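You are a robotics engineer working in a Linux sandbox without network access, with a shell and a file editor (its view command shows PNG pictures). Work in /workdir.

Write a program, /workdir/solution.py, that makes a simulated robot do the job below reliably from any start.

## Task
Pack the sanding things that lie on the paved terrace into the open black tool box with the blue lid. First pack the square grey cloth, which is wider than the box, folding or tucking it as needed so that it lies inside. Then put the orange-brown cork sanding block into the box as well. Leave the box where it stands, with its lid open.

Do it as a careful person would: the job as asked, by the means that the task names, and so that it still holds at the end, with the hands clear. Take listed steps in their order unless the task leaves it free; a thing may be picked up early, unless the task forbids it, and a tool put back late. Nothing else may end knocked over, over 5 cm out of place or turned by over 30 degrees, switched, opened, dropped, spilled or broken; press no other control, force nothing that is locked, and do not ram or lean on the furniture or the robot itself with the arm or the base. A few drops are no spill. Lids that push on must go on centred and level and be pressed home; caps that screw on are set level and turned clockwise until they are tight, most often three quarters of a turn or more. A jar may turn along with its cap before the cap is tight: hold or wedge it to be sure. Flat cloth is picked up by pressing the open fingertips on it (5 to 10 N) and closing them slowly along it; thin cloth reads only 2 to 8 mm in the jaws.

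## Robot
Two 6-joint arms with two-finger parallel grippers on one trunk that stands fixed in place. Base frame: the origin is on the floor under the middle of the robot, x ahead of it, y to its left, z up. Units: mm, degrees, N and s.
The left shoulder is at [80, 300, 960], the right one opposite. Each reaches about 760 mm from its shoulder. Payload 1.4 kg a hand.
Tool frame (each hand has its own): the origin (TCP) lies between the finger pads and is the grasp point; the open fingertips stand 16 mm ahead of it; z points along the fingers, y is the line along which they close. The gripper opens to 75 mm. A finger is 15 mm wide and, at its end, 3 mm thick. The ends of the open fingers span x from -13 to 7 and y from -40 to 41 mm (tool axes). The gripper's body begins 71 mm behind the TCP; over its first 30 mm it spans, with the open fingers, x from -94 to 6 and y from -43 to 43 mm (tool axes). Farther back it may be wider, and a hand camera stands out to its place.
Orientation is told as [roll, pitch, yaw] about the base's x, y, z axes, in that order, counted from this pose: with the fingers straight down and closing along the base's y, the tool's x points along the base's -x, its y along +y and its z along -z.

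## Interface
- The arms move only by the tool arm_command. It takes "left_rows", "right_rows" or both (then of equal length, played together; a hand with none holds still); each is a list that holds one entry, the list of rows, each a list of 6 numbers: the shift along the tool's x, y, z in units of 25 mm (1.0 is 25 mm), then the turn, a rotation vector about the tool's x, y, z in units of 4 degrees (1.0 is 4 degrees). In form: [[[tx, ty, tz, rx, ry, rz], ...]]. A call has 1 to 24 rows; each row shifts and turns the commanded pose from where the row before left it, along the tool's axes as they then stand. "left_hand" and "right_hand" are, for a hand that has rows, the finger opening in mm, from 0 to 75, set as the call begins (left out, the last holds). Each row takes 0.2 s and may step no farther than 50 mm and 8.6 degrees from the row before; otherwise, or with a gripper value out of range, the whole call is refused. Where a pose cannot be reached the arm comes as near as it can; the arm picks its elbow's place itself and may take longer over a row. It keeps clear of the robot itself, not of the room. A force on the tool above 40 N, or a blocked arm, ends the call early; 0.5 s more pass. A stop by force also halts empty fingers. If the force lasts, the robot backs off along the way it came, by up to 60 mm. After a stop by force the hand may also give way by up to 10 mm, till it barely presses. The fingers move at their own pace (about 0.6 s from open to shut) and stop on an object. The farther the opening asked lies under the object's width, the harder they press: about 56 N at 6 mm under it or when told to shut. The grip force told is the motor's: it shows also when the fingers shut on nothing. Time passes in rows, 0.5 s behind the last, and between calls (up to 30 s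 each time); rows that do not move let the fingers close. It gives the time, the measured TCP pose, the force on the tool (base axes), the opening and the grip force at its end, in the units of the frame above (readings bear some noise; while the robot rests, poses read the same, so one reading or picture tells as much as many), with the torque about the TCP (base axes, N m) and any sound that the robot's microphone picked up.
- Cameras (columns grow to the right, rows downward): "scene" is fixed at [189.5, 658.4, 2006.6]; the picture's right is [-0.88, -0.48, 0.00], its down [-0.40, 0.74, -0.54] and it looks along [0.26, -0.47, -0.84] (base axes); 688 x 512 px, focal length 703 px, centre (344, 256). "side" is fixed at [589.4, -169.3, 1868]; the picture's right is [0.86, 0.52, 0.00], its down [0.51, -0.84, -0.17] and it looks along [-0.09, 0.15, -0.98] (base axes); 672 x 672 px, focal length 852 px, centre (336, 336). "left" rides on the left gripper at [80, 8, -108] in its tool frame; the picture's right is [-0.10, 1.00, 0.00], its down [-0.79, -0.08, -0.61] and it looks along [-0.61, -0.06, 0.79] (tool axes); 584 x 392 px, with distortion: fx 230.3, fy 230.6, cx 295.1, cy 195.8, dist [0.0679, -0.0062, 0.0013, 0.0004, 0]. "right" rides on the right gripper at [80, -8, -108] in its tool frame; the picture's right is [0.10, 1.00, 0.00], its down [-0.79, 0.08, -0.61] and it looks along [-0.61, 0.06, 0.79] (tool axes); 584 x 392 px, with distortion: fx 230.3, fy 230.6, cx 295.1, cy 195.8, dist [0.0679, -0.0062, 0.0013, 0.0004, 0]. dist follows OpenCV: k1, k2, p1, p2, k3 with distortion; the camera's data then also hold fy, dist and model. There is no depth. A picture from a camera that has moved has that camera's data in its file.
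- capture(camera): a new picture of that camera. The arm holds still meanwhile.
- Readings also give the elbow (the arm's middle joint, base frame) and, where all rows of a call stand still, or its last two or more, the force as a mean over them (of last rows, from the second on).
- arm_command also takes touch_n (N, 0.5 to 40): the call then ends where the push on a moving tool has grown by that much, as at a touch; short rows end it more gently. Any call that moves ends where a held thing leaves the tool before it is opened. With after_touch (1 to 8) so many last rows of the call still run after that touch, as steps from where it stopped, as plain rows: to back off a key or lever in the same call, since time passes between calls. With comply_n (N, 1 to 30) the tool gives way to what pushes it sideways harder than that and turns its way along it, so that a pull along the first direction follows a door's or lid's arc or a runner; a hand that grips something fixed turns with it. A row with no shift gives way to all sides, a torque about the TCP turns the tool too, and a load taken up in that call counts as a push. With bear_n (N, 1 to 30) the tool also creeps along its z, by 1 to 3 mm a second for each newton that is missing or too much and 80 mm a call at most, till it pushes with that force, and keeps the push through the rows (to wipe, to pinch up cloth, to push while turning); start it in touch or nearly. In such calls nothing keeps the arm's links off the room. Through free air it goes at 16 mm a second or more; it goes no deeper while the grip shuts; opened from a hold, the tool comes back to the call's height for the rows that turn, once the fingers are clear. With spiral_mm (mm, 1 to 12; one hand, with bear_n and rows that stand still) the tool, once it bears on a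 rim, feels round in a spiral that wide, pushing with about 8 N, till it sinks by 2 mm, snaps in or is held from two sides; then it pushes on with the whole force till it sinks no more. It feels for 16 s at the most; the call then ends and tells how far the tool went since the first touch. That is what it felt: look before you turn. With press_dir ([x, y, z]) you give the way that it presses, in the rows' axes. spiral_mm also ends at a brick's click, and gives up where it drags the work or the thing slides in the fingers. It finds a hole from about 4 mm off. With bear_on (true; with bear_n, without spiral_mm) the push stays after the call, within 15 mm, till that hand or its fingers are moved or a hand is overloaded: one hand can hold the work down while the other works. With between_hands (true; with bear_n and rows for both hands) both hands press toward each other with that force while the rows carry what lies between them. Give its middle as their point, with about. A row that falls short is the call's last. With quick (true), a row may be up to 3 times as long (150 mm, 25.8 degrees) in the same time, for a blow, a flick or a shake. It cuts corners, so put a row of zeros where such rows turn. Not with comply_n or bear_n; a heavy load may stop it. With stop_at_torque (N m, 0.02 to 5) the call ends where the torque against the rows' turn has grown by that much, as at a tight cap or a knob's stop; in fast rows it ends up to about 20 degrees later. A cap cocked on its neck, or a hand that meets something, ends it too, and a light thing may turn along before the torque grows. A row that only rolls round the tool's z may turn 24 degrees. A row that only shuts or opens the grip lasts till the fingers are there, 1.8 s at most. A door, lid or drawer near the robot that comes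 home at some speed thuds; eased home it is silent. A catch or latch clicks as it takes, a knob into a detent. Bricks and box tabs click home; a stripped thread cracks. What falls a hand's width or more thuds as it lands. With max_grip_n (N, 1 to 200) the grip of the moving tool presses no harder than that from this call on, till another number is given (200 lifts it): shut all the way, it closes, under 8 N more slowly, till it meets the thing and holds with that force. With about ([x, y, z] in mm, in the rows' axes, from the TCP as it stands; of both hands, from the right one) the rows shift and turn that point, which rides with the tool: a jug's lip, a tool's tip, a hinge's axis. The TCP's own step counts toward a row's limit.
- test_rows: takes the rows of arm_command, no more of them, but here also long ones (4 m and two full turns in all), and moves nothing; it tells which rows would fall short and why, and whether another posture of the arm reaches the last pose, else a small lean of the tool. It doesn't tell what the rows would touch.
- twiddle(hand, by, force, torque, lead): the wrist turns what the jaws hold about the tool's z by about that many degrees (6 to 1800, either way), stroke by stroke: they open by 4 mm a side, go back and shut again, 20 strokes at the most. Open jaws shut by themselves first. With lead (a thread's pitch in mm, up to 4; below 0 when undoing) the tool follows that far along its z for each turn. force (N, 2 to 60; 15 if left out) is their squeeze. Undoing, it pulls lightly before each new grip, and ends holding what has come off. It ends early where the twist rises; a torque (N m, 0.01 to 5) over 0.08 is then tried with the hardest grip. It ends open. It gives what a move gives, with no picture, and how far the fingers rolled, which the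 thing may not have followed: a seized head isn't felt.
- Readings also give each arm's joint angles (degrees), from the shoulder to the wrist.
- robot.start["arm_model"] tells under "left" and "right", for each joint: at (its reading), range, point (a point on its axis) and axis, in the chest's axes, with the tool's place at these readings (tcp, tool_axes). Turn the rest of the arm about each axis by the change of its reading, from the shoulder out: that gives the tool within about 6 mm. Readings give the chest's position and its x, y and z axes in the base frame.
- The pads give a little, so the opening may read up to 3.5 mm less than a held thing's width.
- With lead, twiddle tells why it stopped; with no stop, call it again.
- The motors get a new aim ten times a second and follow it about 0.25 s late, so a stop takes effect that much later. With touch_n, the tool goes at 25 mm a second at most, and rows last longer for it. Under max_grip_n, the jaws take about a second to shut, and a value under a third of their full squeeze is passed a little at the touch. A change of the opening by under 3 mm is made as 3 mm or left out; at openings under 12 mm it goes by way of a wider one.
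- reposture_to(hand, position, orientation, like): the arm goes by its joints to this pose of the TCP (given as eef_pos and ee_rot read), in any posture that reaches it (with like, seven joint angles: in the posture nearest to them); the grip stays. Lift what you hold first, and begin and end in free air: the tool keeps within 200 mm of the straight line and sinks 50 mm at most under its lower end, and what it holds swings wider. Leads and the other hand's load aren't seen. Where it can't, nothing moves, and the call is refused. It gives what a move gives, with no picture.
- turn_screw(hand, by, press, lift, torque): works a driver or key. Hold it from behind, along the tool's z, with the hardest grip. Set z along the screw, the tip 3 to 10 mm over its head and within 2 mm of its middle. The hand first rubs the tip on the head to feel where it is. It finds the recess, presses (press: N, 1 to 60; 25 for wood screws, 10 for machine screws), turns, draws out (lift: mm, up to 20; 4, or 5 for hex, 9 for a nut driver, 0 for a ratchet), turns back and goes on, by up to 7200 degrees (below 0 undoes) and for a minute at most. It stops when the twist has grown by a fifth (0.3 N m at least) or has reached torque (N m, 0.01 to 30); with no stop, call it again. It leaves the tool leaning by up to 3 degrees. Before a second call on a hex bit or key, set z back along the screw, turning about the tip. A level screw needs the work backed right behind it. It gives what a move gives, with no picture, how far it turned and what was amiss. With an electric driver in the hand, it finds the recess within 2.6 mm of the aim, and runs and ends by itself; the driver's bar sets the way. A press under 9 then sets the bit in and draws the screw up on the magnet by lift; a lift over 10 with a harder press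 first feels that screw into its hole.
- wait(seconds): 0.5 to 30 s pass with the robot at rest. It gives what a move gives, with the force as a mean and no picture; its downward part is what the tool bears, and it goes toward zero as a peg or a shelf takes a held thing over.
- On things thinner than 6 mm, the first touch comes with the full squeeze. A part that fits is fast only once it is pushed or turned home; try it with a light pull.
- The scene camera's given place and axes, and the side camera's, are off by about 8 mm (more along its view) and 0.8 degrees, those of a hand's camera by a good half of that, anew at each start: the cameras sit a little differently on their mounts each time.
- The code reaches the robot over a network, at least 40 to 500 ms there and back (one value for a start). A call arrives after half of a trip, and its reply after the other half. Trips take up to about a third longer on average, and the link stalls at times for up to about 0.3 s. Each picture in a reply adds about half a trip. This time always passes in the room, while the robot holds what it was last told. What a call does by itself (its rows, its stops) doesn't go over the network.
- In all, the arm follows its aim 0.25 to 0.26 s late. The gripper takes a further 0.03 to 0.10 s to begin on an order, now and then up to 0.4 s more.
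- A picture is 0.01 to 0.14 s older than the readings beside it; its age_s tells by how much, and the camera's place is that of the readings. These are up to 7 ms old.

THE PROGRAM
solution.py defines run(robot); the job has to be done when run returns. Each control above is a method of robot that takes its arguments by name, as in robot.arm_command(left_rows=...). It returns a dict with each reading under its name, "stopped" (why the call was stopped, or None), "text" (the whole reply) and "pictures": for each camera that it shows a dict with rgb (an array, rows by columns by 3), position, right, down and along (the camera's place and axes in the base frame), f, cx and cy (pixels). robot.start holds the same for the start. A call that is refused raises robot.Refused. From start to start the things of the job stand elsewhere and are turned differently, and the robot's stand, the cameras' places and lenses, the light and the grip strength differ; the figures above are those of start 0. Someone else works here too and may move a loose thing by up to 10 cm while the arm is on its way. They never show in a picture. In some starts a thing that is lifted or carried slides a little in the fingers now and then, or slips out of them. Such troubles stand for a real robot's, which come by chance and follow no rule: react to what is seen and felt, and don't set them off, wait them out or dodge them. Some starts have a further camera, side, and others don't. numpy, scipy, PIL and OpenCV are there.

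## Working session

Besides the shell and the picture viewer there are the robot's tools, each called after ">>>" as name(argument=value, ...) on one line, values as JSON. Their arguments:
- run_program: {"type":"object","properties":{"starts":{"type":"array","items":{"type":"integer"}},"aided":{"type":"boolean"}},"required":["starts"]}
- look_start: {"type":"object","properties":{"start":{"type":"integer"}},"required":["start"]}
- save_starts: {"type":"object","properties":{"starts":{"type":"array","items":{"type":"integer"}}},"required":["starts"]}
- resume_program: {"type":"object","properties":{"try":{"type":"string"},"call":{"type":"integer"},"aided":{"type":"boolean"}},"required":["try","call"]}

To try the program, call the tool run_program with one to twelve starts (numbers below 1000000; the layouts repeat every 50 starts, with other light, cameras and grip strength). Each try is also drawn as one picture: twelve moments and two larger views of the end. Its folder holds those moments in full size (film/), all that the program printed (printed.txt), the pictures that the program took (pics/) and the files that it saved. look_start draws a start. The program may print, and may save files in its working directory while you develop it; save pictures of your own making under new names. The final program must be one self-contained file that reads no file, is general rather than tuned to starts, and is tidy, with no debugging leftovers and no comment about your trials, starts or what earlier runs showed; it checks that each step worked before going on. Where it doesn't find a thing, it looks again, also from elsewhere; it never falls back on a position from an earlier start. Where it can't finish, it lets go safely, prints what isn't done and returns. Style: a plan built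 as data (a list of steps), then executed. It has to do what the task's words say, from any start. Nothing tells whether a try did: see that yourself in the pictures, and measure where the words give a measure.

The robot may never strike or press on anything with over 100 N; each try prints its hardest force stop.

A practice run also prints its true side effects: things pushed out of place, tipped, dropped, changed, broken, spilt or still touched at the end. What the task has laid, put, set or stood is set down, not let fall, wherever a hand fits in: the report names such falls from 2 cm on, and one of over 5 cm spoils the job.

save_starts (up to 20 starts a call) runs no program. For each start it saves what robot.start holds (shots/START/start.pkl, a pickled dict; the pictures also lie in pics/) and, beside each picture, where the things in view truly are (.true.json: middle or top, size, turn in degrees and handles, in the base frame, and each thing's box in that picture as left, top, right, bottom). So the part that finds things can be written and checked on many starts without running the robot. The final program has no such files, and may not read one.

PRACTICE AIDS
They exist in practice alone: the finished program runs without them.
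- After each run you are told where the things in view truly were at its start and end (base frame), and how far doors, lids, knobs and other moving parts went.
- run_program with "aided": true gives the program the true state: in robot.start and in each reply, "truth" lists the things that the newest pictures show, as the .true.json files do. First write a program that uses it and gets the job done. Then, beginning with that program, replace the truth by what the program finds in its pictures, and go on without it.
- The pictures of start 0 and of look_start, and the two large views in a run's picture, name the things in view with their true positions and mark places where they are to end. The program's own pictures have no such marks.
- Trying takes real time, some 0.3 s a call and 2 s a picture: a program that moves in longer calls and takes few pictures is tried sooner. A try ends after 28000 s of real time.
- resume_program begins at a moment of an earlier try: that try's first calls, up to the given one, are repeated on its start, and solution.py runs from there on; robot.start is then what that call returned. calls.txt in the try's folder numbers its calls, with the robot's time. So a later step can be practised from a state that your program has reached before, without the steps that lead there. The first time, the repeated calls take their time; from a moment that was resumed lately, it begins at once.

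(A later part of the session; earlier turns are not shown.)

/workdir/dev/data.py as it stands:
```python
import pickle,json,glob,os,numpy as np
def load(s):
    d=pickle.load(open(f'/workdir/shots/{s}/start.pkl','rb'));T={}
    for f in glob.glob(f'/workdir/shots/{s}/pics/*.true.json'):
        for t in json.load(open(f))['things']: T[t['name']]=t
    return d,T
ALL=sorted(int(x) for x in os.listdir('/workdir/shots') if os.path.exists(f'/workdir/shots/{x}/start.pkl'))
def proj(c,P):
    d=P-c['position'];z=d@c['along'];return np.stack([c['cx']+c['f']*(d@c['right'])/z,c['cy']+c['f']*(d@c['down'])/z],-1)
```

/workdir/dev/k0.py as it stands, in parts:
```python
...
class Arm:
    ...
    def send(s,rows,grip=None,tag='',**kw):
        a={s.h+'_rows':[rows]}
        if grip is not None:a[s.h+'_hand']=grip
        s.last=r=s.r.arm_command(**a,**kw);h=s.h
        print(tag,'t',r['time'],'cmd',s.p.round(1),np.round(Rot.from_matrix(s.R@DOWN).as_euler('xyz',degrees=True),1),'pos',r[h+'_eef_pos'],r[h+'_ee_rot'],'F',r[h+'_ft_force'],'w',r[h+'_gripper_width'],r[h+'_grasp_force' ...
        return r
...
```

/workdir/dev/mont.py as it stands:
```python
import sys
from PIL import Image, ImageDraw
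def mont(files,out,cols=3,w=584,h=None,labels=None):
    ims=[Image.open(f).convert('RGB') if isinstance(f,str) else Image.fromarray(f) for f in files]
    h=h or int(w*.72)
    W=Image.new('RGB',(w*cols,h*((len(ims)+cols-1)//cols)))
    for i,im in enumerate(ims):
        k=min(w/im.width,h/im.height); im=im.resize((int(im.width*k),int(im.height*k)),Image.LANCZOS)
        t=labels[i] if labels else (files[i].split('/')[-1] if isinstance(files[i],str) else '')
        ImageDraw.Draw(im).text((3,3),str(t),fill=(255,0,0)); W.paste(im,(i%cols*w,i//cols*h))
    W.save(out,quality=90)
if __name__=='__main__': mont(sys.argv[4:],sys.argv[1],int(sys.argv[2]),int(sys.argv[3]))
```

View /workdir/pics/a.jpg

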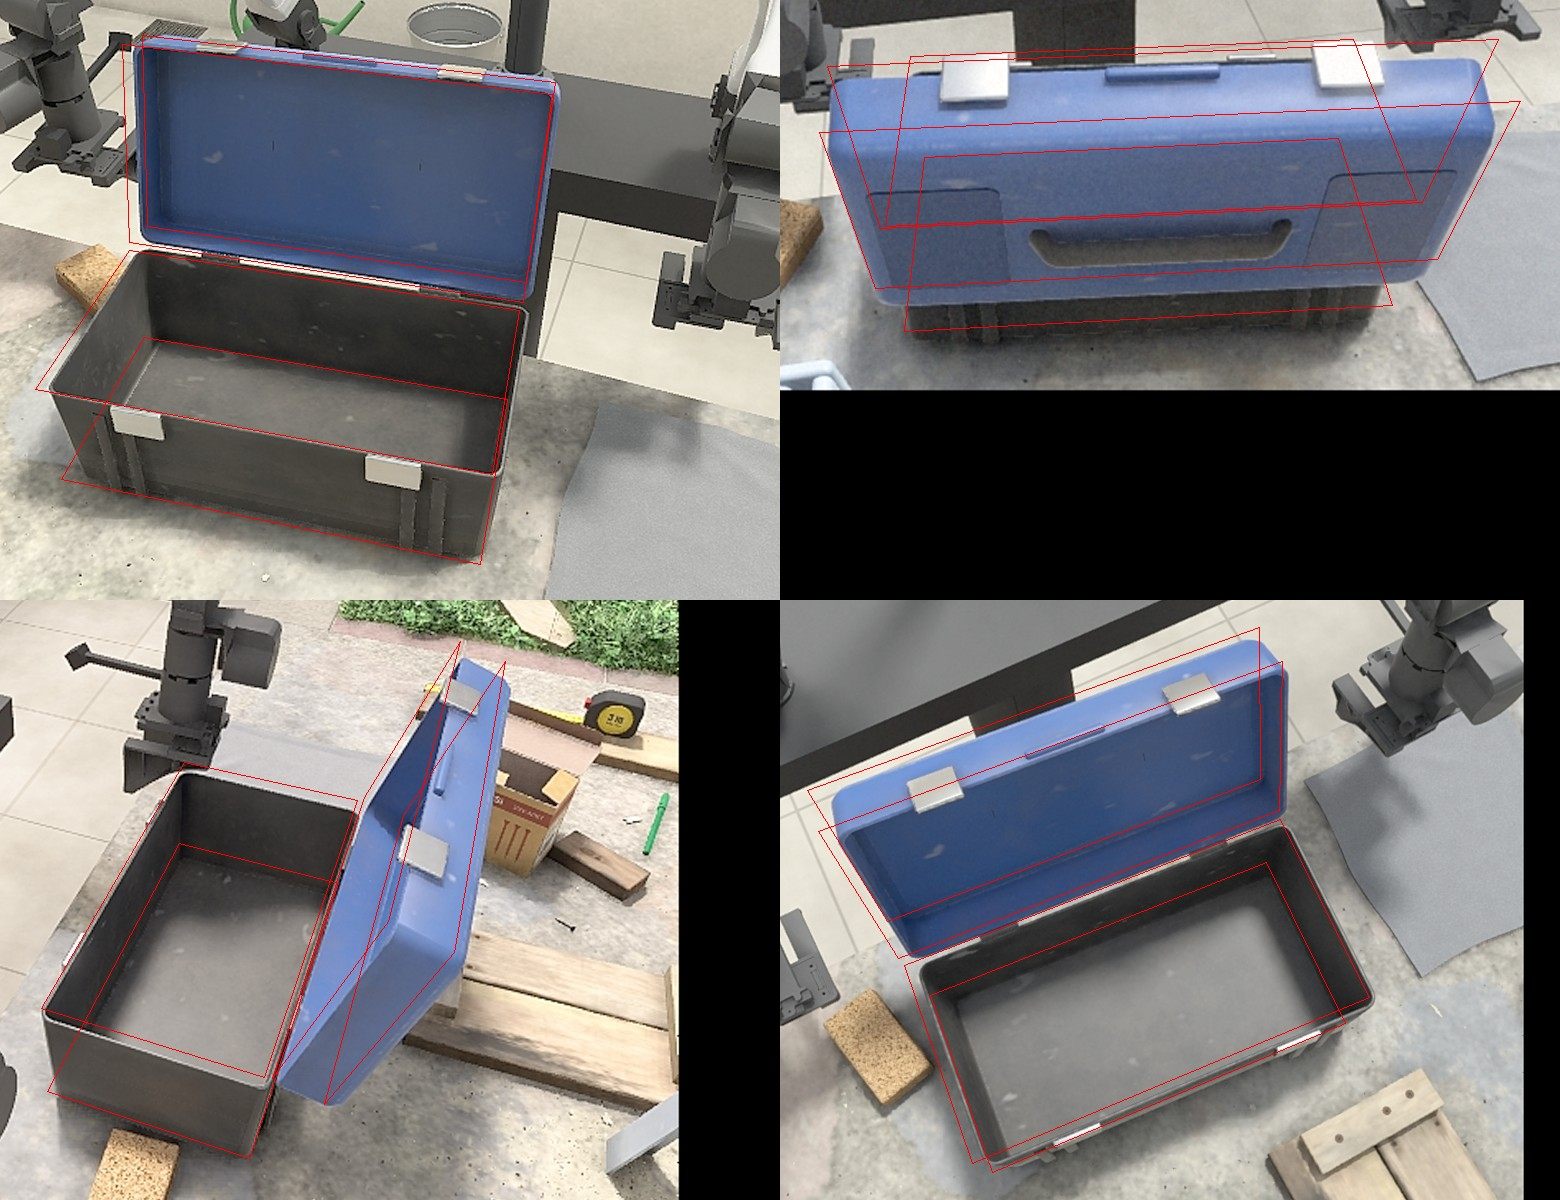

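```bash
cd /workdir; mkdir -p src; cat > src/a_geometry.py <<'E'
"""Pack the grey cloth, then the cork sanding block, into the open tool box.

Lengths are in mm and angles in radians, in the base frame unless said otherwise.
"""
import cv2
import numpy as np
from scipy import ndimage
from scipy.optimize import least_squares
from scipy.spatial.transform import Rotation

DEG = np.pi / 180
UP = np.array([0.0, 0.0, 1.0])
FINGERS_DOWN = np.diag([-1.0, 1.0, -1.0])

TERRACE = 800.0                              # height of the paving
TUB = np.array([200.0, 100.0, 123.0])        # half length, half width, height
TUB_FLOOR = 5.0
HINGE = np.array([0.0, 106.0, 124.0])        # in the box's frame
LID_DEPTH = 55.0
LID_ANGLE = 105 * DEG
BLOCK = np.array([55.0, 31.0, 30.0])         # half length, half width, height
CLOTH_SIDE = 265.0
OPEN = 75.0
FINGERTIP = 16.0                             # ahead of the TCP


# ---------------------------------------------------------------- geometry

def turn(axis, angle):
    """Rotation matrices about the x (0), y (1) or z (2) axis."""
    angle = np.asarray(angle, float)
    i, j = (axis + 1) % 3, (axis + 2) % 3
    m = np.zeros(angle.shape + (3, 3))
    m[..., axis, axis] = 1
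    m[..., i, i] = m[..., j, j] = np.cos(angle)
    m[..., j, i] = np.sin(angle)
    m[..., i, j] = -m[..., j, i]
    return m


def from_rotvec(v):
    return Rotation.from_rotvec(v).as_matrix()


def to_rotvec(m):
    return Rotation.from_matrix(m).as_rotvec()


def norm(v):
    return np.linalg.norm(v, axis=-1)


def xyz(x, y, z):
    return np.stack(np.broadcast_arrays(x, y, z), -1).astype(float)


def lattice(xs, ys, zs):
    return xyz(*np.meshgrid(xs, ys, zs)).reshape(-1, 3)


def rounded_rectangle(half_x, half_y, radius, z):
    """The outline of a level rectangle with round corners, anticlockwise."""
    a = (np.arange(4)[:, None] * 90 + np.linspace(0, 90, 5)).ravel() * DEG
    sx, sy = np.repeat([[1, -1, -1, 1], [1, 1, -1, -1]], 5, axis=1)
    return xyz(sx * (half_x - radius) + radius * np.cos(a),
               sy * (half_y - radius) + radius * np.sin(a), z)


def cuboid_distance(*beyond):
    """Signed distance to a cuboid, from how far a point lies beyond each pair of faces."""
    outside = np.sqrt(sum(np.maximum(d, 0) ** 2 for d in beyond))
    return outside + np.minimum(np.maximum.reduce(beyond), 0)


def minimise(cost, low, high, first=4000, size=120, rounds=50):
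    """Differential evolution; cost rates a whole batch of candidates at once."""
    rng = np.random.default_rng(0)
    pool = rng.uniform(low, high, (first, len(low)))
    value = cost(pool)
    keep = np.argsort(value)[:size]
    pool, value = pool[keep], value[keep]
    for _ in range(rounds):
        leader = pool[np.argsort(value)[rng.integers(size // 5, size=size)]]
        a, b = pool[rng.integers(size, size=(2, size))]
        step = rng.uniform(0.3, 0.9, (size, 1)) * (leader - pool + a - b)
        trial = np.clip(pool + step, low, high)
        trial_value = cost(trial)
        better = trial_value < value
        pool[better], value[better] = trial[better], trial_value[better]
    return pool[np.argmin(value)], value.min()


class Placed:
    """A thing that stands level; its frame starts under its middle, x along its length."""

    def __init__(self, x, y, yaw, z=TERRACE):
        self.origin, self.yaw, self.axes = np.array([x, y, z], float), yaw, turn(2, yaw)

    def to_base(self, points):
        return np.asarray(points) @ self.axes.T + self.origin

    def to_own(self, points):
        return (points - self.origin) @ self.axes


class Box(Placed):
    """The tool box; the hinge lies on its +y side."""

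    LID_TURN = turn(0, -LID_ANGLE)

    def lid_distance(self, points):
        shut = (self.to_own(points) - HINGE) @ self.LID_TURN + HINGE * [0, 1, 0]
        x, y, z = np.moveaxis(shut, -1, 0).astype(np.float32)
        half_depth, radius = LID_DEPTH / 2 + 3, 12
        return cuboid_distance(abs(x) - (202 - radius), abs(y + 2) - (105 - radius),
                               abs(z - LID_DEPTH / 2) - (half_depth - radius)) - radius

    def wall_distance(self, points):
        x, y, z = np.moveaxis(self.to_own(points), -1, 0).astype(np.float32)
        half_x, half_y, height = TUB.tolist()
        from_wall = abs(cuboid_distance(abs(x) - half_x + 17, abs(y) - half_y + 17) - 15) - 2
        return cuboid_distance(from_wall, z - height)

    def distance(self, points):
        return np.minimum(self.lid_distance(points), self.wall_distance(points))

    def depth_within(self, points):
        """How far inside the walls the points lie, seen from above."""
        return (TUB[:2] - abs(self.to_own(points)[..., :2])).min(-1)


E
cat > src/b_kinematics.py <<'E'
# ---------------------------------------------------------------- the arm's shape

def balls(centres, radius):
    return np.c_[centres, np.broadcast_to(radius, len(centres))]


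def hand_balls(opening):
    """Balls (x, y, z, radius) in the tool frame that cover a hand and its camera."""
    half = opening / 2
    both = np.array([-1, 1])
    return np.vstack([
        balls(lattice([-3], both * (half + 1), [10]), 7),
        balls(lattice([-12, 0], both * (half + 4), [-10]), 10),
        balls(lattice([-28, -4], both * (half + 8), [-33]), 14),
        balls(lattice([-86, -58, -30, -3], both * max(half + 12, 30), [-62]), 17),
        balls(lattice([-80, -44, -8], [-29, 0, 29], [-80]), 18),
        balls(lattice([-80], [0], [-100]), 20),
        balls(lattice([-44], [0], [-110, -140, -170]), 33),
        balls(lattice([5, 25, 45, 65], [0], [-122]), 12),
        balls(lattice([89], [0], [-120]), 22)])


class Kinematics:
    """One arm. A posture is (azimuth, shoulder, elbow, wrist pitch, wrist bend, roll)."""

    def __init__(self, model, chest):
        point, at = np.array(model["point"]) + chest, np.array(model["at"]) * DEG
        tool = np.array(model["tool_axes"]).T
        wrist = point[6] + tool[:, 2] * ((point[5] - point[6]) @ tool[:, 2])
        self.base = np.r_[point[0, :2], point[1, 2]]
        self.offset, self.upper, self.fore, self.neck = norm(
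            np.diff([self.base, point[1], point[3], point[4], wrist], axis=0))
        self.wrist_in_tool = (wrist - model["tcp"] - chest) @ tool
        self.crank = at[1] + at[3] - np.arccos((point[4] - point[3])[2] / self.fore)
        self.low = np.array([-110, -40, 30, -80, -78, -110]) * DEG
        self.high = np.array([110, 108, 160, 81, 78, 110]) * DEG

    def chain(self, q):
        """Elbow, forearm's end, wrist, the wrist motor's direction, TCP and tool axes."""
        azimuth, shoulder, elbow, pitch, bend, roll = np.moveaxis(np.asarray(q), -1, 0)

        def link(from_up):
            return xyz(np.sin(from_up) * np.cos(azimuth), np.sin(from_up) * np.sin(azimuth),
                       np.cos(from_up))

        total = shoulder + elbow + pitch
        a = self.base + self.offset * link(np.pi / 2) + self.upper * link(shoulder)
        b = a + self.fore * link(shoulder + elbow - self.crank)
        wrist = b + self.neck * link(total)
        axes = (turn(2, azimuth) @ turn(1, total - np.pi) @ turn(0, bend) @ turn(2, roll)
                @ FINGERS_DOWN)
        return a, b, wrist, link(total - np.pi / 2), wrist - axes @ self.wrist_in_tool, axes

    def pose(self, q):
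        return self.chain(q)[-2:]

    def solve(self, tcp, axes):
        """Postures for these poses, and roughly by how many mm each is out of reach."""
        wrist = tcp + axes @ self.wrist_in_tool - self.base
        azimuth = np.arctan2(wrist[..., 1], wrist[..., 0])
        m = turn(2, -azimuth) @ axes @ FINGERS_DOWN
        total = np.pi + np.arctan2(m[..., 0, 2], m[..., 2, 2])
        bend = -np.arcsin(np.clip(m[..., 1, 2], -1, 1))
        roll = np.arctan2(m[..., 1, 0], m[..., 1, 1])
        out = norm(wrist[..., :2]) - self.offset - self.neck * np.sin(total)
        rise = wrist[..., 2] - self.neck * np.cos(total)
        span = np.hypot(out, rise)
        fold = np.arccos(np.clip((span ** 2 - self.upper ** 2 - self.fore ** 2)
                                 / (2 * self.upper * self.fore), -1, 1))
        shoulder = np.arctan2(out, rise) - np.arctan2(self.fore * np.sin(fold),
                                                      self.upper + self.fore * np.cos(fold))
        elbow = fold + self.crank
        q = np.stack([azimuth, shoulder, elbow, total - shoulder - elbow, bend, roll], -1)
        beyond = abs(q - np.clip(q, self.low, self.high)) @ [200, 200, 20, 200, 200, 200]
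        return q, beyond + np.maximum(span - self.upper - self.fore, 0)

    def leaning(self, tcp, tilt, bend, roll):
        """Tool axes that lean outward and sideways, as seen from the shoulder."""
        way = tcp - self.base
        return (turn(2, np.arctan2(way[..., 1], way[..., 0])) @ turn(1, -tilt) @ turn(0, bend)
                @ turn(2, roll) @ FINGERS_DOWN)

    def body(self, q, hand):
        """Centres and radii of balls that cover the arm and these balls of its hand."""
        a, b, wrist, motor, tcp, axes = self.chain(q)
        arm = [a + (b - a) * t for t in np.linspace(0, 1, 8)]
        arm += [a + (self.base - a) * t for t in (0.2, 0.4, 0.6, 0.8)] + [wrist + 55 * motor]
        radii = [50, 48, 42, 40, 40, 40, 42, 45] + [44] * 4 + [44]
        carried = tcp[..., None, :] + hand[:, :3] @ np.swapaxes(axes, -1, -2)
        return np.concatenate([np.stack(arm, -2), carried], -2), np.r_[radii, hand[:, 3]]


E
cat > dev/feas.py <<'E'
import sys,time;sys.path.insert(0,'dev')
from data import *
exec(open('src/a_geometry.py').read()+open('src/b_kinematics.py').read())
np.set_printoptions(precision=0,suppress=True,linewidth=200)
for s in ALL:
    d,T=load(s);b=T['tool box'];box=Box(*b['centre'][:2],b['yaw']*DEG)
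    out=f"{s} {b['centre'][:2]} {b['yaw']}"
    for hand,z,op,endgap in (('left',75,35,105),('right',32,70,85)):
        K=Kinematics(d['arm_model'][hand],np.array(d['chest position']));H=hand_balls(op)
        def ev(v):
            p=box.to_base(xyz(v[:,0],0,z));R=K.leaning(p,*v[:,1:4].T);q,sh=K.solve(p,R)
            c,r=K.body(q,H);return (box.distance(c)-r).min(-1),sh,q
        def cost(v):
            cl,sh,q=ev(v);return -cl+3*sh+3*norm(v[:,1:3])
        t=time.time();v,val=minimise(cost,[endgap-200,-.3,-1.3,-2],[200-endgap,1.4,1.3,2])
        cl,sh,q=ev(v[None]);out+=f" | {hand} x {v[0]:.0f} {v[1:]/DEG} cl {cl[0]:.0f} sh {sh[0]:.0f}"
    print(out)
print(time.time()-t,vars(K))
E
python3 dev/feas.py
```

```text
0 [620.0, 20.0] -90.0 | left x 47 [ 62. -55. -25.] cl 47 sh 0 | right x -3 [53. 50. 30.] cl 28 sh 0
1 [506.0, 25.0] -89.0 | left x 13 [ 11. -16. -59.] cl 50 sh 0 | right x 9 [14. 19. 53.] cl 32 sh 0
2 [622.0, -54.0] 97.0 | left x 36 [ 62. -45.  20.] cl 7 sh 0 | right x -115 [  45.   53. -107.] cl -15 sh 0
3 [483.0, 21.0] -71.0 | left x -64 [  0.  -0. -43.] cl 50 sh 0 | right x -3 [   1.   -4. -107.] cl 29 sh 0
4 [576.0, -11.0] -84.0 | left x 25 [ 38. -38. -41.] cl 49 sh 0 | right x -105 [53. 51. 31.] cl 31 sh 0
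5 [505.0, -42.0] -99.0 | left x 20 [ 22. -32. -58.] cl 48 sh 0 | right x 56 [ 0.  0. 56.] cl 32 sh 0
6 [520.0, 70.0] -90.0 | left x 20 [  9. -14. -64.] cl 49 sh 0 | right x -4 [27. 29. 44.] cl 32 sh 0
7 [588.0, -75.0] 86.0 | left x 95 [ 37. -49. -57.] cl -0 sh 0 | right x -115 [28. 46. 51.] cl -9 sh 0
8 [571.0, 44.0] 85.0 | left x 95 [ 52. -65. -30.] cl -9 sh 0 | right x -59 [  22.   22. -115.] cl -2 sh 0
9 [593.0, 35.0] 85.0 | left x 95 [ 48. -66. -37.] cl -7 sh 0 | right x -115 [28. 42. 51.] cl -2 sh 0
10 [570.0, 20.0] -90.0 | left x 92 [ 45. -43. -37.] cl 48 sh 0 | right x -31 [38. 42. 40.] cl 32 sh 0
11 [541.0, -38.0] 93.0 | left x 51 [ 22. -35. 102.] cl 8 sh 0 | right x -115 [  14.   57. -106.] cl -15 sh 0
12 [446.0, 45.0] -93.0 | left x 68 [  9. -11. -55.] cl 50 sh 0 | right x 49 [-0. -0. 49.] cl 32 sh 0
13 [527.0, 10.0] 88.0 | left x 95 [ 44. -62. -42.] cl -0 sh 0 | right x -115 [25. 43. 55.] cl -2 sh 0
14 [546.0, -25.0] -97.0 | left x 95 [ 63. -52. -22.] cl 48 sh 0 | right x 5 [17. 22. 51.] cl 32 sh 0
15 [485.0, 80.0] 103.0 | left x 95 [ 20. -33. -36.] cl 10 sh 0 | right x -115 [18. 48. 57.] cl -7 sh 0
16 [487.0, 37.0] -97.0 | left x 69 [ 12. -18. -61.] cl 49 sh 0 | right x 30 [ 9.  9. 46.] cl 32 sh 0
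17 [570.0, 70.0] -90.0 | left x 20 [ 22. -34. -61.] cl 47 sh 0 | right x -12 [45. 44. 34.] cl 32 sh 0
18 [570.0, -30.0] -90.0 | left x 78 [ 54. -45. -28.] cl 49 sh 0 | right x 41 [   6.    7. -115.] cl 29 sh 0
19 [485.0, 21.0] -102.0 | left x 45 [  9. -15. -67.] cl 48 sh 0 | right x 57 [ 1.  1. 45.] cl 32 sh 0
20 [570.0, 70.0] -90.0 | left x 52 [ 27. -37. -54.] cl 47 sh 0 | right x -7 [44. 43. 35.] cl 32 sh 0
21 [570.0, 20.0] -90.0 | left x 95 [ 46. -44. -36.] cl 48 sh 0 | right x -34 [39. 42. 39.] cl 32 sh 0
22 [591.0, -34.0] -84.0 | left x 24 [ 48. -42. -31.] cl 49 sh 0 | right x -93 [51. 53. 33.] cl 30 sh 0
23 [531.0, -62.0] -107.0 | left x 95 [ 63. -57. -24.] cl 47 sh 0 | right x 60 [-0. -0. 51.] cl 32 sh 0
24 [542.0, 29.0] 100.0 | left x 49 [ 27. -32. 102.] cl 9 sh 0 | right x -109 [26. 52. 48.] cl -13 sh 0
25 [606.0, -54.0] -92.0 | left x 21 [ 63. -51. -23.] cl 45 sh 0 | right x -88 [53. 50. 30.] cl 32 sh 0
26 [604.0, -111.0] 0.0 | left x -9 [62. 47. 28.] cl 30 sh 0 | right x -16 [ 20.  -7. -18.] cl 32 sh 0
27 [579.0, 21.0] -101.0 | left x 95 [ 62. -59. -26.] cl 45 sh 0 | right x -5 [33. 30. 38.] cl 32 sh 0
28 [570.0, 20.0] -90.0 | left x 95 [ 46. -44. -35.] cl 48 sh 0 | right x -33 [39. 42. 40.] cl 32 sh 0
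29 [500.0, 13.0] 92.0 | left x 95 [ 29. -43. -24.] cl 1 sh 0 | right x -115 [23. 44. 58.] cl -2 sh 0
30 [537.0, 19.0] 87.0 | left x 95 [ 43. -63. -46.] cl -0 sh 0 | right x -115 [27. 42. 53.] cl -2 sh 0
31 [535.0, 37.0] 83.0 | left x 95 [ 59. -62. -19.] cl -12 sh 0 | right x -56 [  15.   23. -115.] cl 7 sh 0
32 [570.0, 20.0] -90.0 | left x 95 [ 46. -44. -36.] cl 48 sh 0 | right x -29 [38. 42. 41.] cl 32 sh 0
33 [607.0, 37.0] 83.0 | left x 95 [ 56. -64. -23.] cl -11 sh 0 | right x -115 [29. 41. 49.] cl -2 sh 0
34 [545.0, -20.0] 71.0 | left x 95 [ 52. -61.  99.] cl -20 sh 0 | right x -20 [47. 49. 47.] cl 17 sh 0
35 [527.0, -31.0] 76.0 | left x 95 [ 53. -65. -30.] cl -10 sh 0 | right x -54 [  20.   20. -115.] cl 8 sh 0
36 [570.0, 20.0] -90.0 | left x 95 [ 46. -44. -36.] cl 48 sh 0 | right x -31 [38. 42. 40.] cl 32 sh 0
37 [514.0, -20.0] 88.0 | left x 95 [ 21. -34.  38.] cl -0 sh 0 | right x -115 [23. 44. 59.] cl -2 sh 0
38 [570.0, -30.0] -90.0 | left x 78 [ 54. -45. -28.] cl 49 sh 0 | right x -51 [32. 40. 46.] cl 32 sh 0
39 [563.0, 16.0] -97.0 | left x 94 [ 43. -47. -42.] cl 46 sh 0 | right x -3 [28. 30. 43.] cl 32 sh 0
40 [569.0, -19.0] -83.0 | left x 24 [ 37. -35. -40.] cl 49 sh 0 | right x -111 [49. 50. 34.] cl 31 sh 0
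41 [570.0, 20.0] -90.0 | left x 95 [ 46. -44. -36.] cl 48 sh 0 | right x -31 [39. 42. 40.] cl 32 sh 0
42 [608.0, 25.0] 73.0 | left x 95 [ 76. -63.  91.] cl -20 sh 0 | right x -24 [45. 51. 50.] cl 15 sh 0
43 [525.0, 21.0] -79.0 | left x -4 [ 14. -16. -51.] cl 50 sh 0 | right x 49 [   4.    5. -109.] cl 29 sh 0
44 [608.0, 53.0] -81.0 | left x 78 [ 51. -44. -30.] cl 49 sh 0 | right x 0 [  39.   27. -106.] cl 19 sh 0
45 [586.0, -37.0] 0.0 | left x 6 [65. 38.  9.] cl 38 sh 0 | right x -9 [ 24. -12. -24.] cl 32 sh 0
47 [558.0, 14.0] 89.0 | left x 95 [ 43. -63. -43.] cl -0 sh 0 | right x -115 [23. 44. 58.] cl -2 sh 0
48 [507.0, 8.0] -90.0 | left x 2 [ 12. -18. -60.] cl 49 sh 0 | right x 21 [ 9. 14. 56.] cl 32 sh 0
49 [472.0, 31.0] 68.0 | left x 89 [   7.  -14. -100.] cl -24 sh 0 | right x 5 [47. 25. 19.] cl 30 sh 0
0.05843997001647949 {'base': array([  60., -300.,  960.]), 'offset': np.float64(20.000000000000007), 'upper': np.float64(264.03738371677605), 'fore': np.float64(252.29754259603877), 'neck': np.float64(73.91580614762788), 'wrist_in_tool': array([ -44.,    0., -166.]), 'crank': np.float64(0.23990247952172328), 'low': array([-2., -1.,  1., -1., -1., -2.]), 'high': array([2., 2., 3., 1., 1., 2.])}
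```

```bash
cd /workdir; rm pics/a.jpg; cat > dev/armview.py <<'E'
import sys;sys.path.insert(0,'dev')
from k0 import *
from data import *
from mont import mont
ims=[]
for s,cam,hand,top in ((28,'scene','left',0),(17,'scene','left',0),(1,'side','left',1),(2,'side','right',1)):
    d,T=load(s);c=d['pictures'][cam];pt=np.array(d['arm_model'][hand]['point'])+d['chest position']
    e=pt[4]-pt[0];e[2]=0;e/=np.linalg.norm(e);k=.6
    if top:
        e=pt[4]-pt[3]-[0,0,60];e/=np.linalg.norm(e);f=np.cross([0,0,1],e);f/=np.linalg.norm(f)
    else: f=np.array([0,0,-1.])
    u,w=np.meshgrid(np.arange(-340,120,k),np.arange(-190,140,k))
    uv=proj(c,pt[4]+u[...,None]*e+w[...,None]*f).astype(np.float32);im=cv2.remap(c['rgb'],uv[...,0],uv[...,1],cv2.INTER_CUBIC)
    for a in range(-300,150,50): cv2.line(im,(int((a+340)/k),0),(int((a+340)/k),700),(255,0,0),1);cv2.putText(im,str(a),(int((a+340)/k),12),0,.4,(255,255,0))
    for a in range(-150,150,50): cv2.line(im,(0,int((a+190)/k)),(900,int((a+190)/k)),(255,0,0),1);cv2.putText(im,str(a),(0,int((a+190)/k)),0,.4,(255,255,0))
    for p in pt[3:6]: cv2.circle(im,(int(((p-pt[4])@e+340)/k),int(((p-pt[4])@f+190)/k)),4,(0,255,0),-1)
    ims.append(im)
mont(ims,'pics/a.jpg',2,767,550)
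E
python3 dev/armview.py
```

```text
(no output)
```

View /workdir/pics/a.jpg

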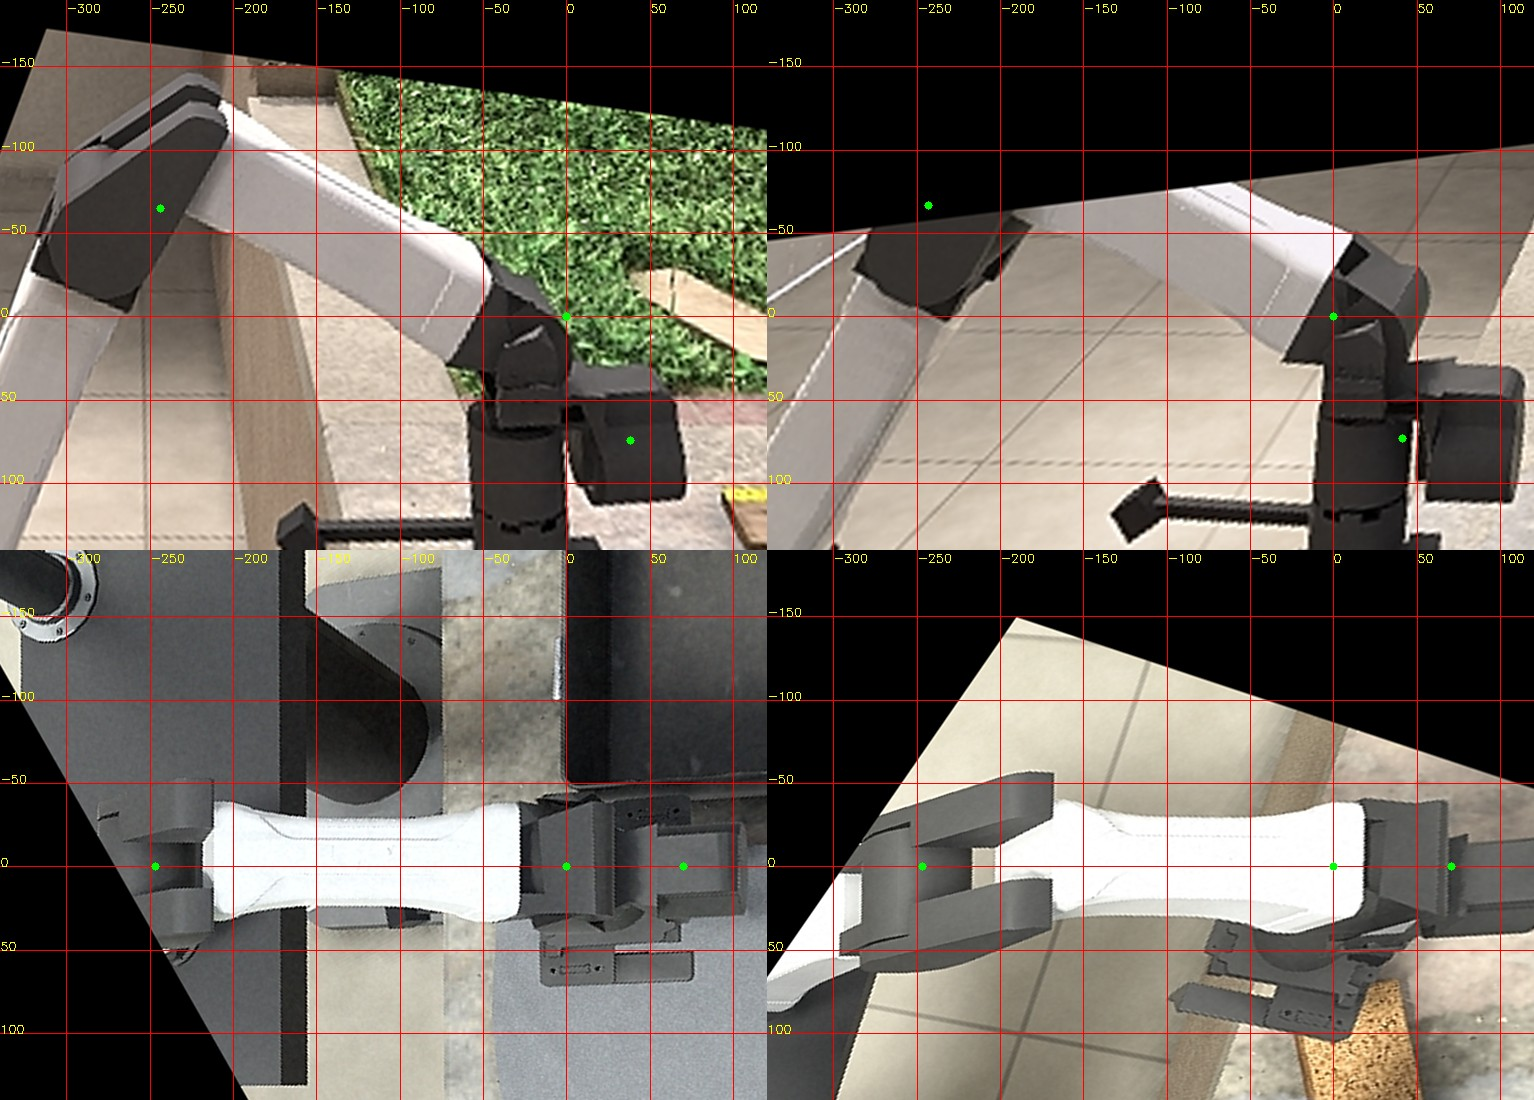

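```bash
cd /workdir; python3 - <<'E'
s=open('src/b_kinematics.py').read()
s=s.replace('''        """Elbow, forearm's end, wrist, the wrist motor's direction, TCP and tool axes."""''','''        """Elbow, both ends of the cranked forearm, wrist motor, TCP and tool axes."""''')
s=s.replace('''        a = self.base + self.offset * link(np.pi / 2) + self.upper * link(shoulder)
        b = a + self.fore * link(shoulder + elbow - self.crank)
        wrist = b + self.neck * link(total)
''','''        a = self.base + self.offset * link(np.pi / 2) + self.upper * link(shoulder)
        b = a + self.fore * np.sin(self.crank) * link(shoulder + elbow - np.pi / 2)
        c = a + self.fore * link(shoulder + elbow - self.crank)
        wrist = c + self.neck * link(total)
''')
s=s.replace("return a, b, wrist, link(total - np.pi / 2), wrist - axes @ self.wrist_in_tool, axes","motor = wrist + 64 * link(total - np.pi / 2)\n        return a, b, c, motor, wrist - axes @ self.wrist_in_tool, axes")
i=s.index("        a, b, wrist, motor, tcp");j=s.index("        carried =")
s=s[:i]+'''        a, b, c, motor, tcp, axes = self.chain(q)
        arm = [a + (self.base - a) * t for t in np.linspace(0, 0.8, 6)]
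        arm += [b + (c - b) * t for t in np.linspace(0.1, 1, 9)] + [motor]
        radii = [50] + [40] * 5 + [42, 37, 35, 35, 35, 35, 37, 40, 40] + [45]
'''+s[j:]
open('src/b_kinematics.py','w').write(s)
E
cat > dev/feas.py <<'E'
import sys,time;sys.path.insert(0,'dev')
from data import *
exec(open('src/a_geometry.py').read()+open('src/b_kinematics.py').read())
np.set_printoptions(precision=0,suppress=True,linewidth=200)
for s in ALL:
    d,T=load(s);b=T['tool box'];box=Box(*b['centre'][:2],b['yaw']*DEG)
    if b['yaw']<10: continue
    out=f"{s} {b['centre'][:2]} {b['yaw']}"
    for hand,z,op,endgap,sidegap in (('left',80,30,95,80),('left',110,30,95,80),('left',135,30,95,80),('right',35,72,60,50),('right',50,72,60,50),('right',70,72,60,50)):
        K=Kinematics(d['arm_model'][hand],np.array(d['chest position']));H=hand_balls(op)
        def ev(v):
            p=box.to_base(xyz(v[:,0],v[:,4],z));R=K.leaning(p,*v[:,1:4].T);q,sh=K.solve(p,R)
            c,r=K.body(q,H);return (box.distance(c)-r).min(-1),sh,q
        def cost(v):
            cl,sh,q=ev(v);return -cl+3*sh+1*norm(v[:,1:3])
        res=[minimise(cost,[endgap-200,-.5,-1.3,a,sidegap-100],[200-endgap,1.4,1.3,a+1.2,100-sidegap],rounds=80) for a in (-2.4,-1.2,0,1.2)]
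        v,val=min(res,key=lambda r:r[1])
        cl,sh,q=ev(v[None]);out+=f" | {hand[0]}{z}: {cl[0]:.0f}"
        if z in(110,35): out+=f" {v[[0,4]]} {v[1:4]/DEG}"
    print(out)
E
python3 dev/feas.py
```

```text
2 [622.0, -54.0] 97.0 | l80: 15 | l110: 29 [105. -20.] [ 38. -38. -59.] | l135: 34 | r35: -8 [-124.   27.] [ 21.  39. -96.] | r50: -8 | r70: -8
7 [588.0, -75.0] 86.0 | l80: 9 | l110: 21 [105.   7.] [ 40. -52. -48.] | l135: 29 | r35: -5 [-132.    7.] [16. 42. 69.] | r50: 0 | r70: 5
8 [571.0, 44.0] 85.0 | l80: 0 | l110: 5 [105.  20.] [10. 10. 96.] | l135: 21 | r35: 7 [-140.  -13.] [13. 23. 62.] | r50: 12 | r70: 19
9 [593.0, 35.0] 85.0 | l80: 1 | l110: 6 [105.  20.] [ 51. -64. -42.] | l135: 13 | r35: 4 [-140.   -9.] [16. 25. 66.] | r50: 10 | r70: 16
11 [541.0, -38.0] 93.0 | l80: 18 | l110: 32 [105. -20.] [ 27. -41. -51.] | l135: 39 | r35: -6 [-132.   20.] [13. 44. 69.] | r50: -1 | r70: 4
13 [527.0, 10.0] 88.0 | l80: 9 | l110: 22 [105.  19.] [ 30. -54. -54.] | l135: 34 | r35: 6 [-140.   -5.] [13. 25. 61.] | r50: 11 | r70: 18
15 [485.0, 80.0] 103.0 | l80: 36 | l110: 51 [105.  11.] [ 10. -19. -63.] | l135: 62 | r35: -2 [-131.    1.] [17. 40. 69.] | r50: 3 | r70: 6
24 [542.0, 29.0] 100.0 | l80: 23 | l110: 35 [105.  -5.] [ 21. -30. -57.] | l135: 48 | r35: -8 [-124.    5.] [  11.   39. -106.] | r50: -4 | r70: 2
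29 [500.0, 13.0] 92.0 | l80: 22 | l110: 34 [105.  10.] [ 17. -34. -60.] | l135: 45 | r35: 5 [-140.    0.] [11. 26. 64.] | r50: 11 | r70: 17
30 [537.0, 19.0] 87.0 | l80: 7 | l110: 17 [105.  20.] [10. 10. 96.] | l135: 31 | r35: 6 [-140.   -8.] [14. 24. 59.] | r50: 12 | r70: 19
31 [535.0, 37.0] 83.0 | l80: -1 | l110: 16 [105.  20.] [ 9. 11. 95.] | l135: 31 | r35: 13 [-51.  12.] [  16.   23. -111.] | r50: 18 | r70: 26
33 [607.0, 37.0] 83.0 | l80: -2 | l110: 2 [105.  20.] [ 53. -69. -45.] | l135: 5 | r35: 5 [-140.   -6.] [17. 23. 66.] | r50: 11 | r70: 17
34 [545.0, -20.0] 71.0 | l80: -12 | l110: -3 [105.  20.] [16. 14. 94.] | l135: 13 | r35: 25 [-10.   5.] [51. 48. 38.] | r50: 28 | r70: 33
35 [527.0, -31.0] 76.0 | l80: -0 | l110: 5 [105.  20.] [10. 10. 96.] | l135: 21 | r35: 19 [-45.   6.] [  13.   20. -122.] | r50: 25 | r70: 32
37 [514.0, -20.0] 88.0 | l80: 14 | l110: 27 [105.  -5.] [ 26. -47. -71.] | l135: 36 | r35: 7 [-140.    0.] [11. 25. 63.] | r50: 12 | r70: 19
42 [608.0, 25.0] 73.0 | l80: -16 | l110: -10 [104.  20.] [ 80. -62.  32.] | l135: -2 | r35: 21 [-42.  18.] [  18.   22. -121.] | r50: 23 | r70: 29
47 [558.0, 14.0] 89.0 | l80: 8 | l110: 19 [105.  20.] [ 36. -57. -50.] | l135: 27 | r35: 2 [-137.  -31.] [15. 31. 67.] | r50: 7 | r70: 12
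49 [472.0, 31.0] 68.0 | l80: 10 | l110: 25 [96. 20.] [  7. -14. -93.] | l135: 39 | r35: 32 [-3. 15.] [24. 27. 26.] | r50: 32 | r70: 34
```

```bash
cd /workdir; sed -i 's/^from scipy.spatial.transform import Rotation/from scipy.spatial import ConvexHull\nfrom scipy.spatial.transform import Rotation/' src/a_geometry.py
cat > src/c_pictures.py <<'E'
# ---------------------------------------------------------------- pictures

def ramp(value, zero, one):
    return np.clip((value - zero) / (one - zero), 0, 1)


def blur(image, sigma):
    return cv2.GaussianBlur(np.asarray(image, np.float32), (0, 0), sigma)


def grow(mask, pixels):
    disc = cv2.getStructuringElement(cv2.MORPH_ELLIPSE, (2 * pixels + 1,) * 2)
    return cv2.dilate(mask.astype(np.uint8), disc) > 0


def sample(image, pixels):
    """The image's values at these pixels; 0 outside it."""
    grid = pixels.reshape(-1, pixels.shape[-2], 2).astype(np.float32)
    values = cv2.remap(np.asarray(image, np.float32), grid, None, cv2.INTER_LINEAR)
    return values.reshape(pixels.shape[:-1] + image.shape[2:])


def patches(mask, least):
    """The mask's connected parts of at least that many pixels, largest first."""
    labels, _ = ndimage.label(mask)
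    sizes = np.bincount(labels.ravel())
    return [labels == i for i in np.argsort(-sizes) if i and sizes[i] >= least]


class Solid:
    """A convex shape, for its outline in a picture and for what it hides."""

    def __init__(self, corners, spacing=8.0):
        hull = ConvexHull(corners)
        self.corners = corners[hull.vertices]
        self.faces = np.unique(hull.equations.round(4), axis=0)
        marks = []
        for i, triangle in enumerate(hull.simplices):
            for k, j in enumerate(hull.neighbors[i]):
                sides = hull.equations[[i, j], :3]
                if j < i or sides[0] @ sides[1] > 0.9999:
                    continue
                a, b = corners[np.delete(triangle, k)]
                count = int(norm(b - a) / spacing + 0.5)
                marks += [[a + (b - a) * (n + 0.5) / count, (b - a) / norm(b - a), *sides]
                          for n in range(count)]
        self.marks = np.array(marks)

    def outline(self, eye):
        """Points on the outline seen from the eye, and the way outward from each."""
        point, along, one, other = np.moveaxis(self.marks, 1, 0)
        on = ((eye - point) * one).sum(1) * ((eye - point) * other).sum(1) < 0
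        out = np.cross(along, eye - point)
        out *= (np.sign((out * (one + other)).sum(1)) / norm(out))[:, None]
        return point[on], out[on]

    def hides(self, eye, points):
        start = self.faces[:, :3] @ eye + self.faces[:, 3]
        rate = (points - eye) @ self.faces[:, :3].T + 1e-9
        enter = np.where(rate < 0, -start / rate, 0).max(-1)
        leave = np.where(rate > 0, -start / rate, 1).min(-1)
        return np.maximum(enter, 0) < np.minimum(leave, 0.99)


TUB_SHAPE = Solid(np.vstack([rounded_rectangle(198, 98, 17, 2),
                             rounded_rectangle(*TUB[:2], 18, TUB[2])]))
LID_SHAPE = Solid((np.vstack([rounded_rectangle(200 - inset, 100 - inset, 18 - inset, z + HINGE[2])
                              for inset, z in ((0, 0), (0, LID_DEPTH - 10), (3, LID_DEPTH - 3),
                                               (10, LID_DEPTH))])
                   - HINGE) @ Box.LID_TURN.T + HINGE)
BLOCK_SHAPE = Solid(np.vstack([rounded_rectangle(*BLOCK[:2], 3, z) for z in (0, BLOCK[2])]), 3.0)


class View:
    """One picture with its camera; free marks the pixels that the robot does not cover."""

    def __init__(self, picture):
        self.rgb = np.asarray(picture["rgb"], np.float32)
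        self.eye = np.array(picture["position"], float)
        self.axes = np.array([picture[k] for k in ("right", "down", "along")], float).T
        self.focal = np.array([picture["f"], picture.get("fy", picture["f"])])
        self.centre = np.array([picture["cx"], picture["cy"]]) - 0.5
        self.distortion = np.array(picture.get("dist", np.zeros(5)), float)
        self.free = np.ones(self.rgb.shape[:2], bool)
        self.shade = np.log(self.rgb.mean(2) + 8)
        red, green, blue = np.moveaxis(blur(self.rgb, 0.7) + 8, 2, 0)
        self.blueness = ramp((blue - np.maximum(red, 0.85 * green)) / (red + green + blue),
                             0.05, 0.19)

    def lens(self, local):
        """Pixels of points given in the camera's own axes."""
        ahead = np.maximum(local[..., 2], 1e-3 + norm(local[..., :2]) / 2.2)
        x, y = local[..., 0] / ahead, local[..., 1] / ahead
        k1, k2, p1, p2, k3 = self.distortion
        r = x * x + y * y
        gain = 1 + r * (k1 + r * (k2 + r * k3))
        return self.centre + self.focal * np.stack(
            [x * gain + 2 * p1 * x * y + p2 * (r + 2 * x * x),
             y * gain + 2 * p2 * x * y + p1 * (r + 2 * y * y)], -1)

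    def project(self, points):
        return self.lens((points - self.eye) @ self.axes)

    def ray(self, pixel):
        flat = (np.array([[pixel]], float) - self.centre) / self.focal
        return self.axes @ np.r_[cv2.undistortPoints(flat, np.eye(3), self.distortion).ravel(), 1]

    def on_level(self, pixel, z):
        ray = self.ray(pixel)
        return self.eye + ray * (z - self.eye[2]) / min(ray[2], -1e-3)

    def paint(self, corners):
        """The pixels that a convex shape covers."""
        mask = np.zeros(self.free.shape, np.uint8)
        outline = cv2.convexHull(np.round(self.project(corners) * 8).astype(np.int32))
        return cv2.fillConvexPoly(mask, outline, 1, shift=3) > 0

    def blank_balls(self, centres, radii):
        mask = self.free.astype(np.uint8)
        sizes = radii * self.focal[0] / norm(centres - self.eye)
        for (u, v), size in zip(self.project(centres), sizes):
            cv2.circle(mask, (int(u), int(v)), int(size), 0, -1)
        self.free = mask > 0

    def moved(self, shift, rotvec, pivot):
        """The same picture with the camera's place put right."""
        view, twist = copy.copy(self), from_rotvec(rotvec)
        view.eye, view.axes = pivot + shift + twist @ (self.eye - pivot), twist @ self.axes
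        return view

    def find_edges(self, feature, points, outward, reach, least):
        """Where the feature falls off near these outline points: point, pixel, normal."""
        pixel = self.project(points)
        across = np.cross(outward, points - self.eye)
        tangent = self.project(points + across / norm(across)[:, None]) - pixel
        normal = tangent[:, ::-1] * [1, -1] / (norm(tangent)[:, None] + 1e-9)
        normal *= np.sign(((self.project(points + outward) - pixel) * normal).sum(1))[:, None]
        steps = np.arange(-reach - 2, reach + 2.1, 0.5)
        if not len(points):
            return points, pixel, normal
        line = pixel[:, None] + steps[:, None] * normal[:, None]
        fall = -5 * ndimage.gaussian_filter1d(sample(feature, line), 2.0, order=1, mode="nearest")
        usable = ndimage.minimum_filter1d(sample(self.free, line), 9, mode="constant") > 0.99
        fall *= usable * usable[:, [len(steps) // 2]]
        best = np.argmax(fall * np.exp(-0.5 * (steps / reach) ** 2), 1)
        rows = np.arange(len(points))
        good = fall[rows, best] > least
        return points[good], line[rows, best][good], normal[good]


def edge_misfit(view, points, pixels, normals):
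    return ((view.project(points) - pixels) * normals).sum(1)


E
sed -i 's/^import cv2$/import copy\n\nimport cv2/' src/a_geometry.py
cat > src/d_box.py <<'E'
# ---------------------------------------------------------------- finding the box

def box_edges(view, box, reach):
    """The outlines of the blue lid and the black tub, with points in the box's frame."""
    eye, found = box.to_own(view.eye), []
    for shape, other, feature in ((LID_SHAPE, TUB_SHAPE, view.blueness),
                                  (TUB_SHAPE, LID_SHAPE, -view.shade)):
        points, outward = shape.outline(eye)
        beyond = eye + 3 * (points + 6 * outward - eye)
        keep = ~other.hides(eye, beyond if shape is TUB_SHAPE else points) & (points[:, 2] > 10)
        points, pixels, normals = view.find_edges(
            feature, box.to_base(points[keep]), outward[keep] @ box.axes.T, reach, 0.2)
        found.append((box.to_own(points), pixels, normals))
    return [np.concatenate(part) for part in zip(*found)]


def box_match(view, box):
    """How well blue and black lie where this box would show them, up to 1."""
    lid, blue = view.paint(box.to_base(LID_SHAPE.corners)), view.blueness > 0.5
    tub = view.paint(box.to_base(TUB_SHAPE.corners)) & ~lid & view.free
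    bright = view.shade[tub] > np.percentile(view.shade[::8, ::8], 75) - 0.4
    wrong = (lid & ~blue & view.free).sum() + (blue & ~lid).sum() + 0.5 * bright.sum()
    right = (lid & blue).sum() + 0.1 * (~bright).sum()
    return right / (right + wrong + 1)


def fit_box(view, box):
    pose = np.r_[box.origin[:2], box.yaw]
    for reach in (24, 14, 8, 4):
        points, pixels, normals = box_edges(view, Box(*pose), reach)
        if len(points) < 20:
            break
        pose = least_squares(
            lambda p: edge_misfit(view, Box(*p).to_base(points), pixels, normals), pose,
            loss="cauchy", f_scale=reach / 3, x_scale=[1, 1, 0.005]).x
    return Box(*pose)


def box_in_view(view):
    """The box as a fixed camera sees it, or None."""
    guesses = []
    for patch in patches(grow(view.blueness > 0.5, 2), 1500)[:2]:
        lid_middle = LID_SHAPE.corners.mean(0)
        seen = view.on_level(ndimage.center_of_mass(patch)[::-1], TERRACE + lid_middle[2])
        ring = [Box(*(seen - turn(2, yaw) @ lid_middle)[:2], yaw)
                for yaw in np.arange(0, 360, 8) * DEG]
        scores = np.array([box_match(view, box) for box in ring])
        peaks = scores >= ndimage.maximum_filter1d(scores, 5, mode="wrap")
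        guesses += [fit_box(view, ring[i]) for i in np.argsort(-scores * peaks)[:3]]
    best = max(guesses, key=lambda box: box_match(view, box), default=None)
    return best if best and box_match(view, best) > 0.5 else None


E
cat > dev/lib.py <<'E'
import sys,time,glob;sys.path.insert(0,'/workdir/dev')
from data import *
from mont import mont
for f in sorted(glob.glob('/workdir/src/*.py')): exec(compile(open(f).read(),f,'exec'))
np.set_printoptions(precision=1,suppress=True,linewidth=200)
def joints(d,hand,K): return K.solve(np.array(d[hand+'_eef_pos']),Rotation.from_euler('xyz',d[hand+'_ee_rot'],degrees=True).as_matrix()@FINGERS_DOWN)[0]
def fixedview(d,cam):
    v=View(d['pictures'][cam])
    for hand in ('left','right'):
        K=Kinematics(d['arm_model'][hand],np.array(d['chest position']))
        c,r=K.body(joints(d,hand,K),hand_balls(75));v.blank_balls(c,r+20)
    return v
wrap=lambda a,p=360:(a+p/2)%p-p/2
E
cat > dev/t_box.py <<'E'
from lib import *
E={'scene':[],'side':[]};t=time.time();data=[]
for s in ALL:
    d,T=load(s);b=T['tool box']
    for cam in E:
        v=fixedview(d,cam);box=box_in_view(v)
        if box is None: print(s,cam,'none');E[cam].append([np.nan]*4);continue
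        e=np.r_[box.origin[:2]-b['centre'][:2],wrap(box.yaw/DEG-b['yaw']),100*box_match(v,box)];E[cam].append(e)
        if norm(e[:2])>25 or abs(e[2])>2.5 or e[3]<80: print(s,cam,e)
print(time.time()-t)
for cam in E: print(cam,np.nanmean(E[cam],0),np.nanstd(E[cam],0))
E
cd dev; python3 t_box.py
```

```text
4 scene [-7.1  7.6  0.7 61.1]
5 scene [-14.7 -26.8  -0.6  88.8]
8 side [ 1.1  1.7 -0.2 79.8]
11 scene [ 5.3  1.7 -0.3 79.9]
12 scene [ 46.3 -49.3  -1.5  50.6]
14 scene [10.8  0.7  0.2 75.3]
17 scene [  2.9 -12.7  -0.5  76.8]
21 side [-19.6  -5.9  -0.1  73.8]
23 scene [14.   8.3 -1.1 75.8]
26 scene [ 18.2 -19.3   0.   78.3]
27 scene [-44.3 -31.5  13.   65.6]
28 side [ 1.   5.7 -0.2 66.7]
32 scene [ 1.5 -9.6 -0.6 66.6]
33 side [ 7.5 11.2  0.3 79.3]
35 side [ 2.4  2.7  0.3 78.5]
36 scene [-0.9  3.  -0.  63.7]
44 scene [ 8.   2.3 -0.3 74.2]
47 scene [ -2.3 -43.2  -0.1  83.7]
48 side [ 1.2 -0.3 -0.7 56.8]
13.607041597366333
scene [-0.4 -3.4  0.1 86.4] [13.4 14.4  2.  10.3]
side [-0.4 -0.2  0.2 88.1] [6.4 6.2 0.4 7.3]
```

```bash
cd /workdir/dev; rm ../pics/a.jpg; cat >> lib.py <<'E'
def drawbox(v,box,im=None,col=(255,0,0)):
    im=v.rgb.astype(np.uint8).copy() if im is None else im
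    for sh in (LID_SHAPE,TUB_SHAPE):
        p,_=sh.outline(box.to_own(v.eye))
        for u in v.project(box.to_base(p)): cv2.circle(im,tuple(int(round(x)) for x in u),1,col,-1)
    return im
E
cat > t.py <<'E'
from lib import *
ims=[]
for s,cam in ((4,'scene'),(12,'scene'),(27,'scene'),(47,'scene'),(48,'side'),(5,'scene')):
    d,T=load(s);v=fixedview(d,cam);box=box_in_view(v);im=v.rgb.astype(np.uint8);im[v.blueness>.5,1]=200;im[~v.free]//=2
    ims.append(drawbox(v,box,im))
mont(ims,'../pics/a.jpg',3,480)
E
python3 t.py
```

```text
(no output)
```

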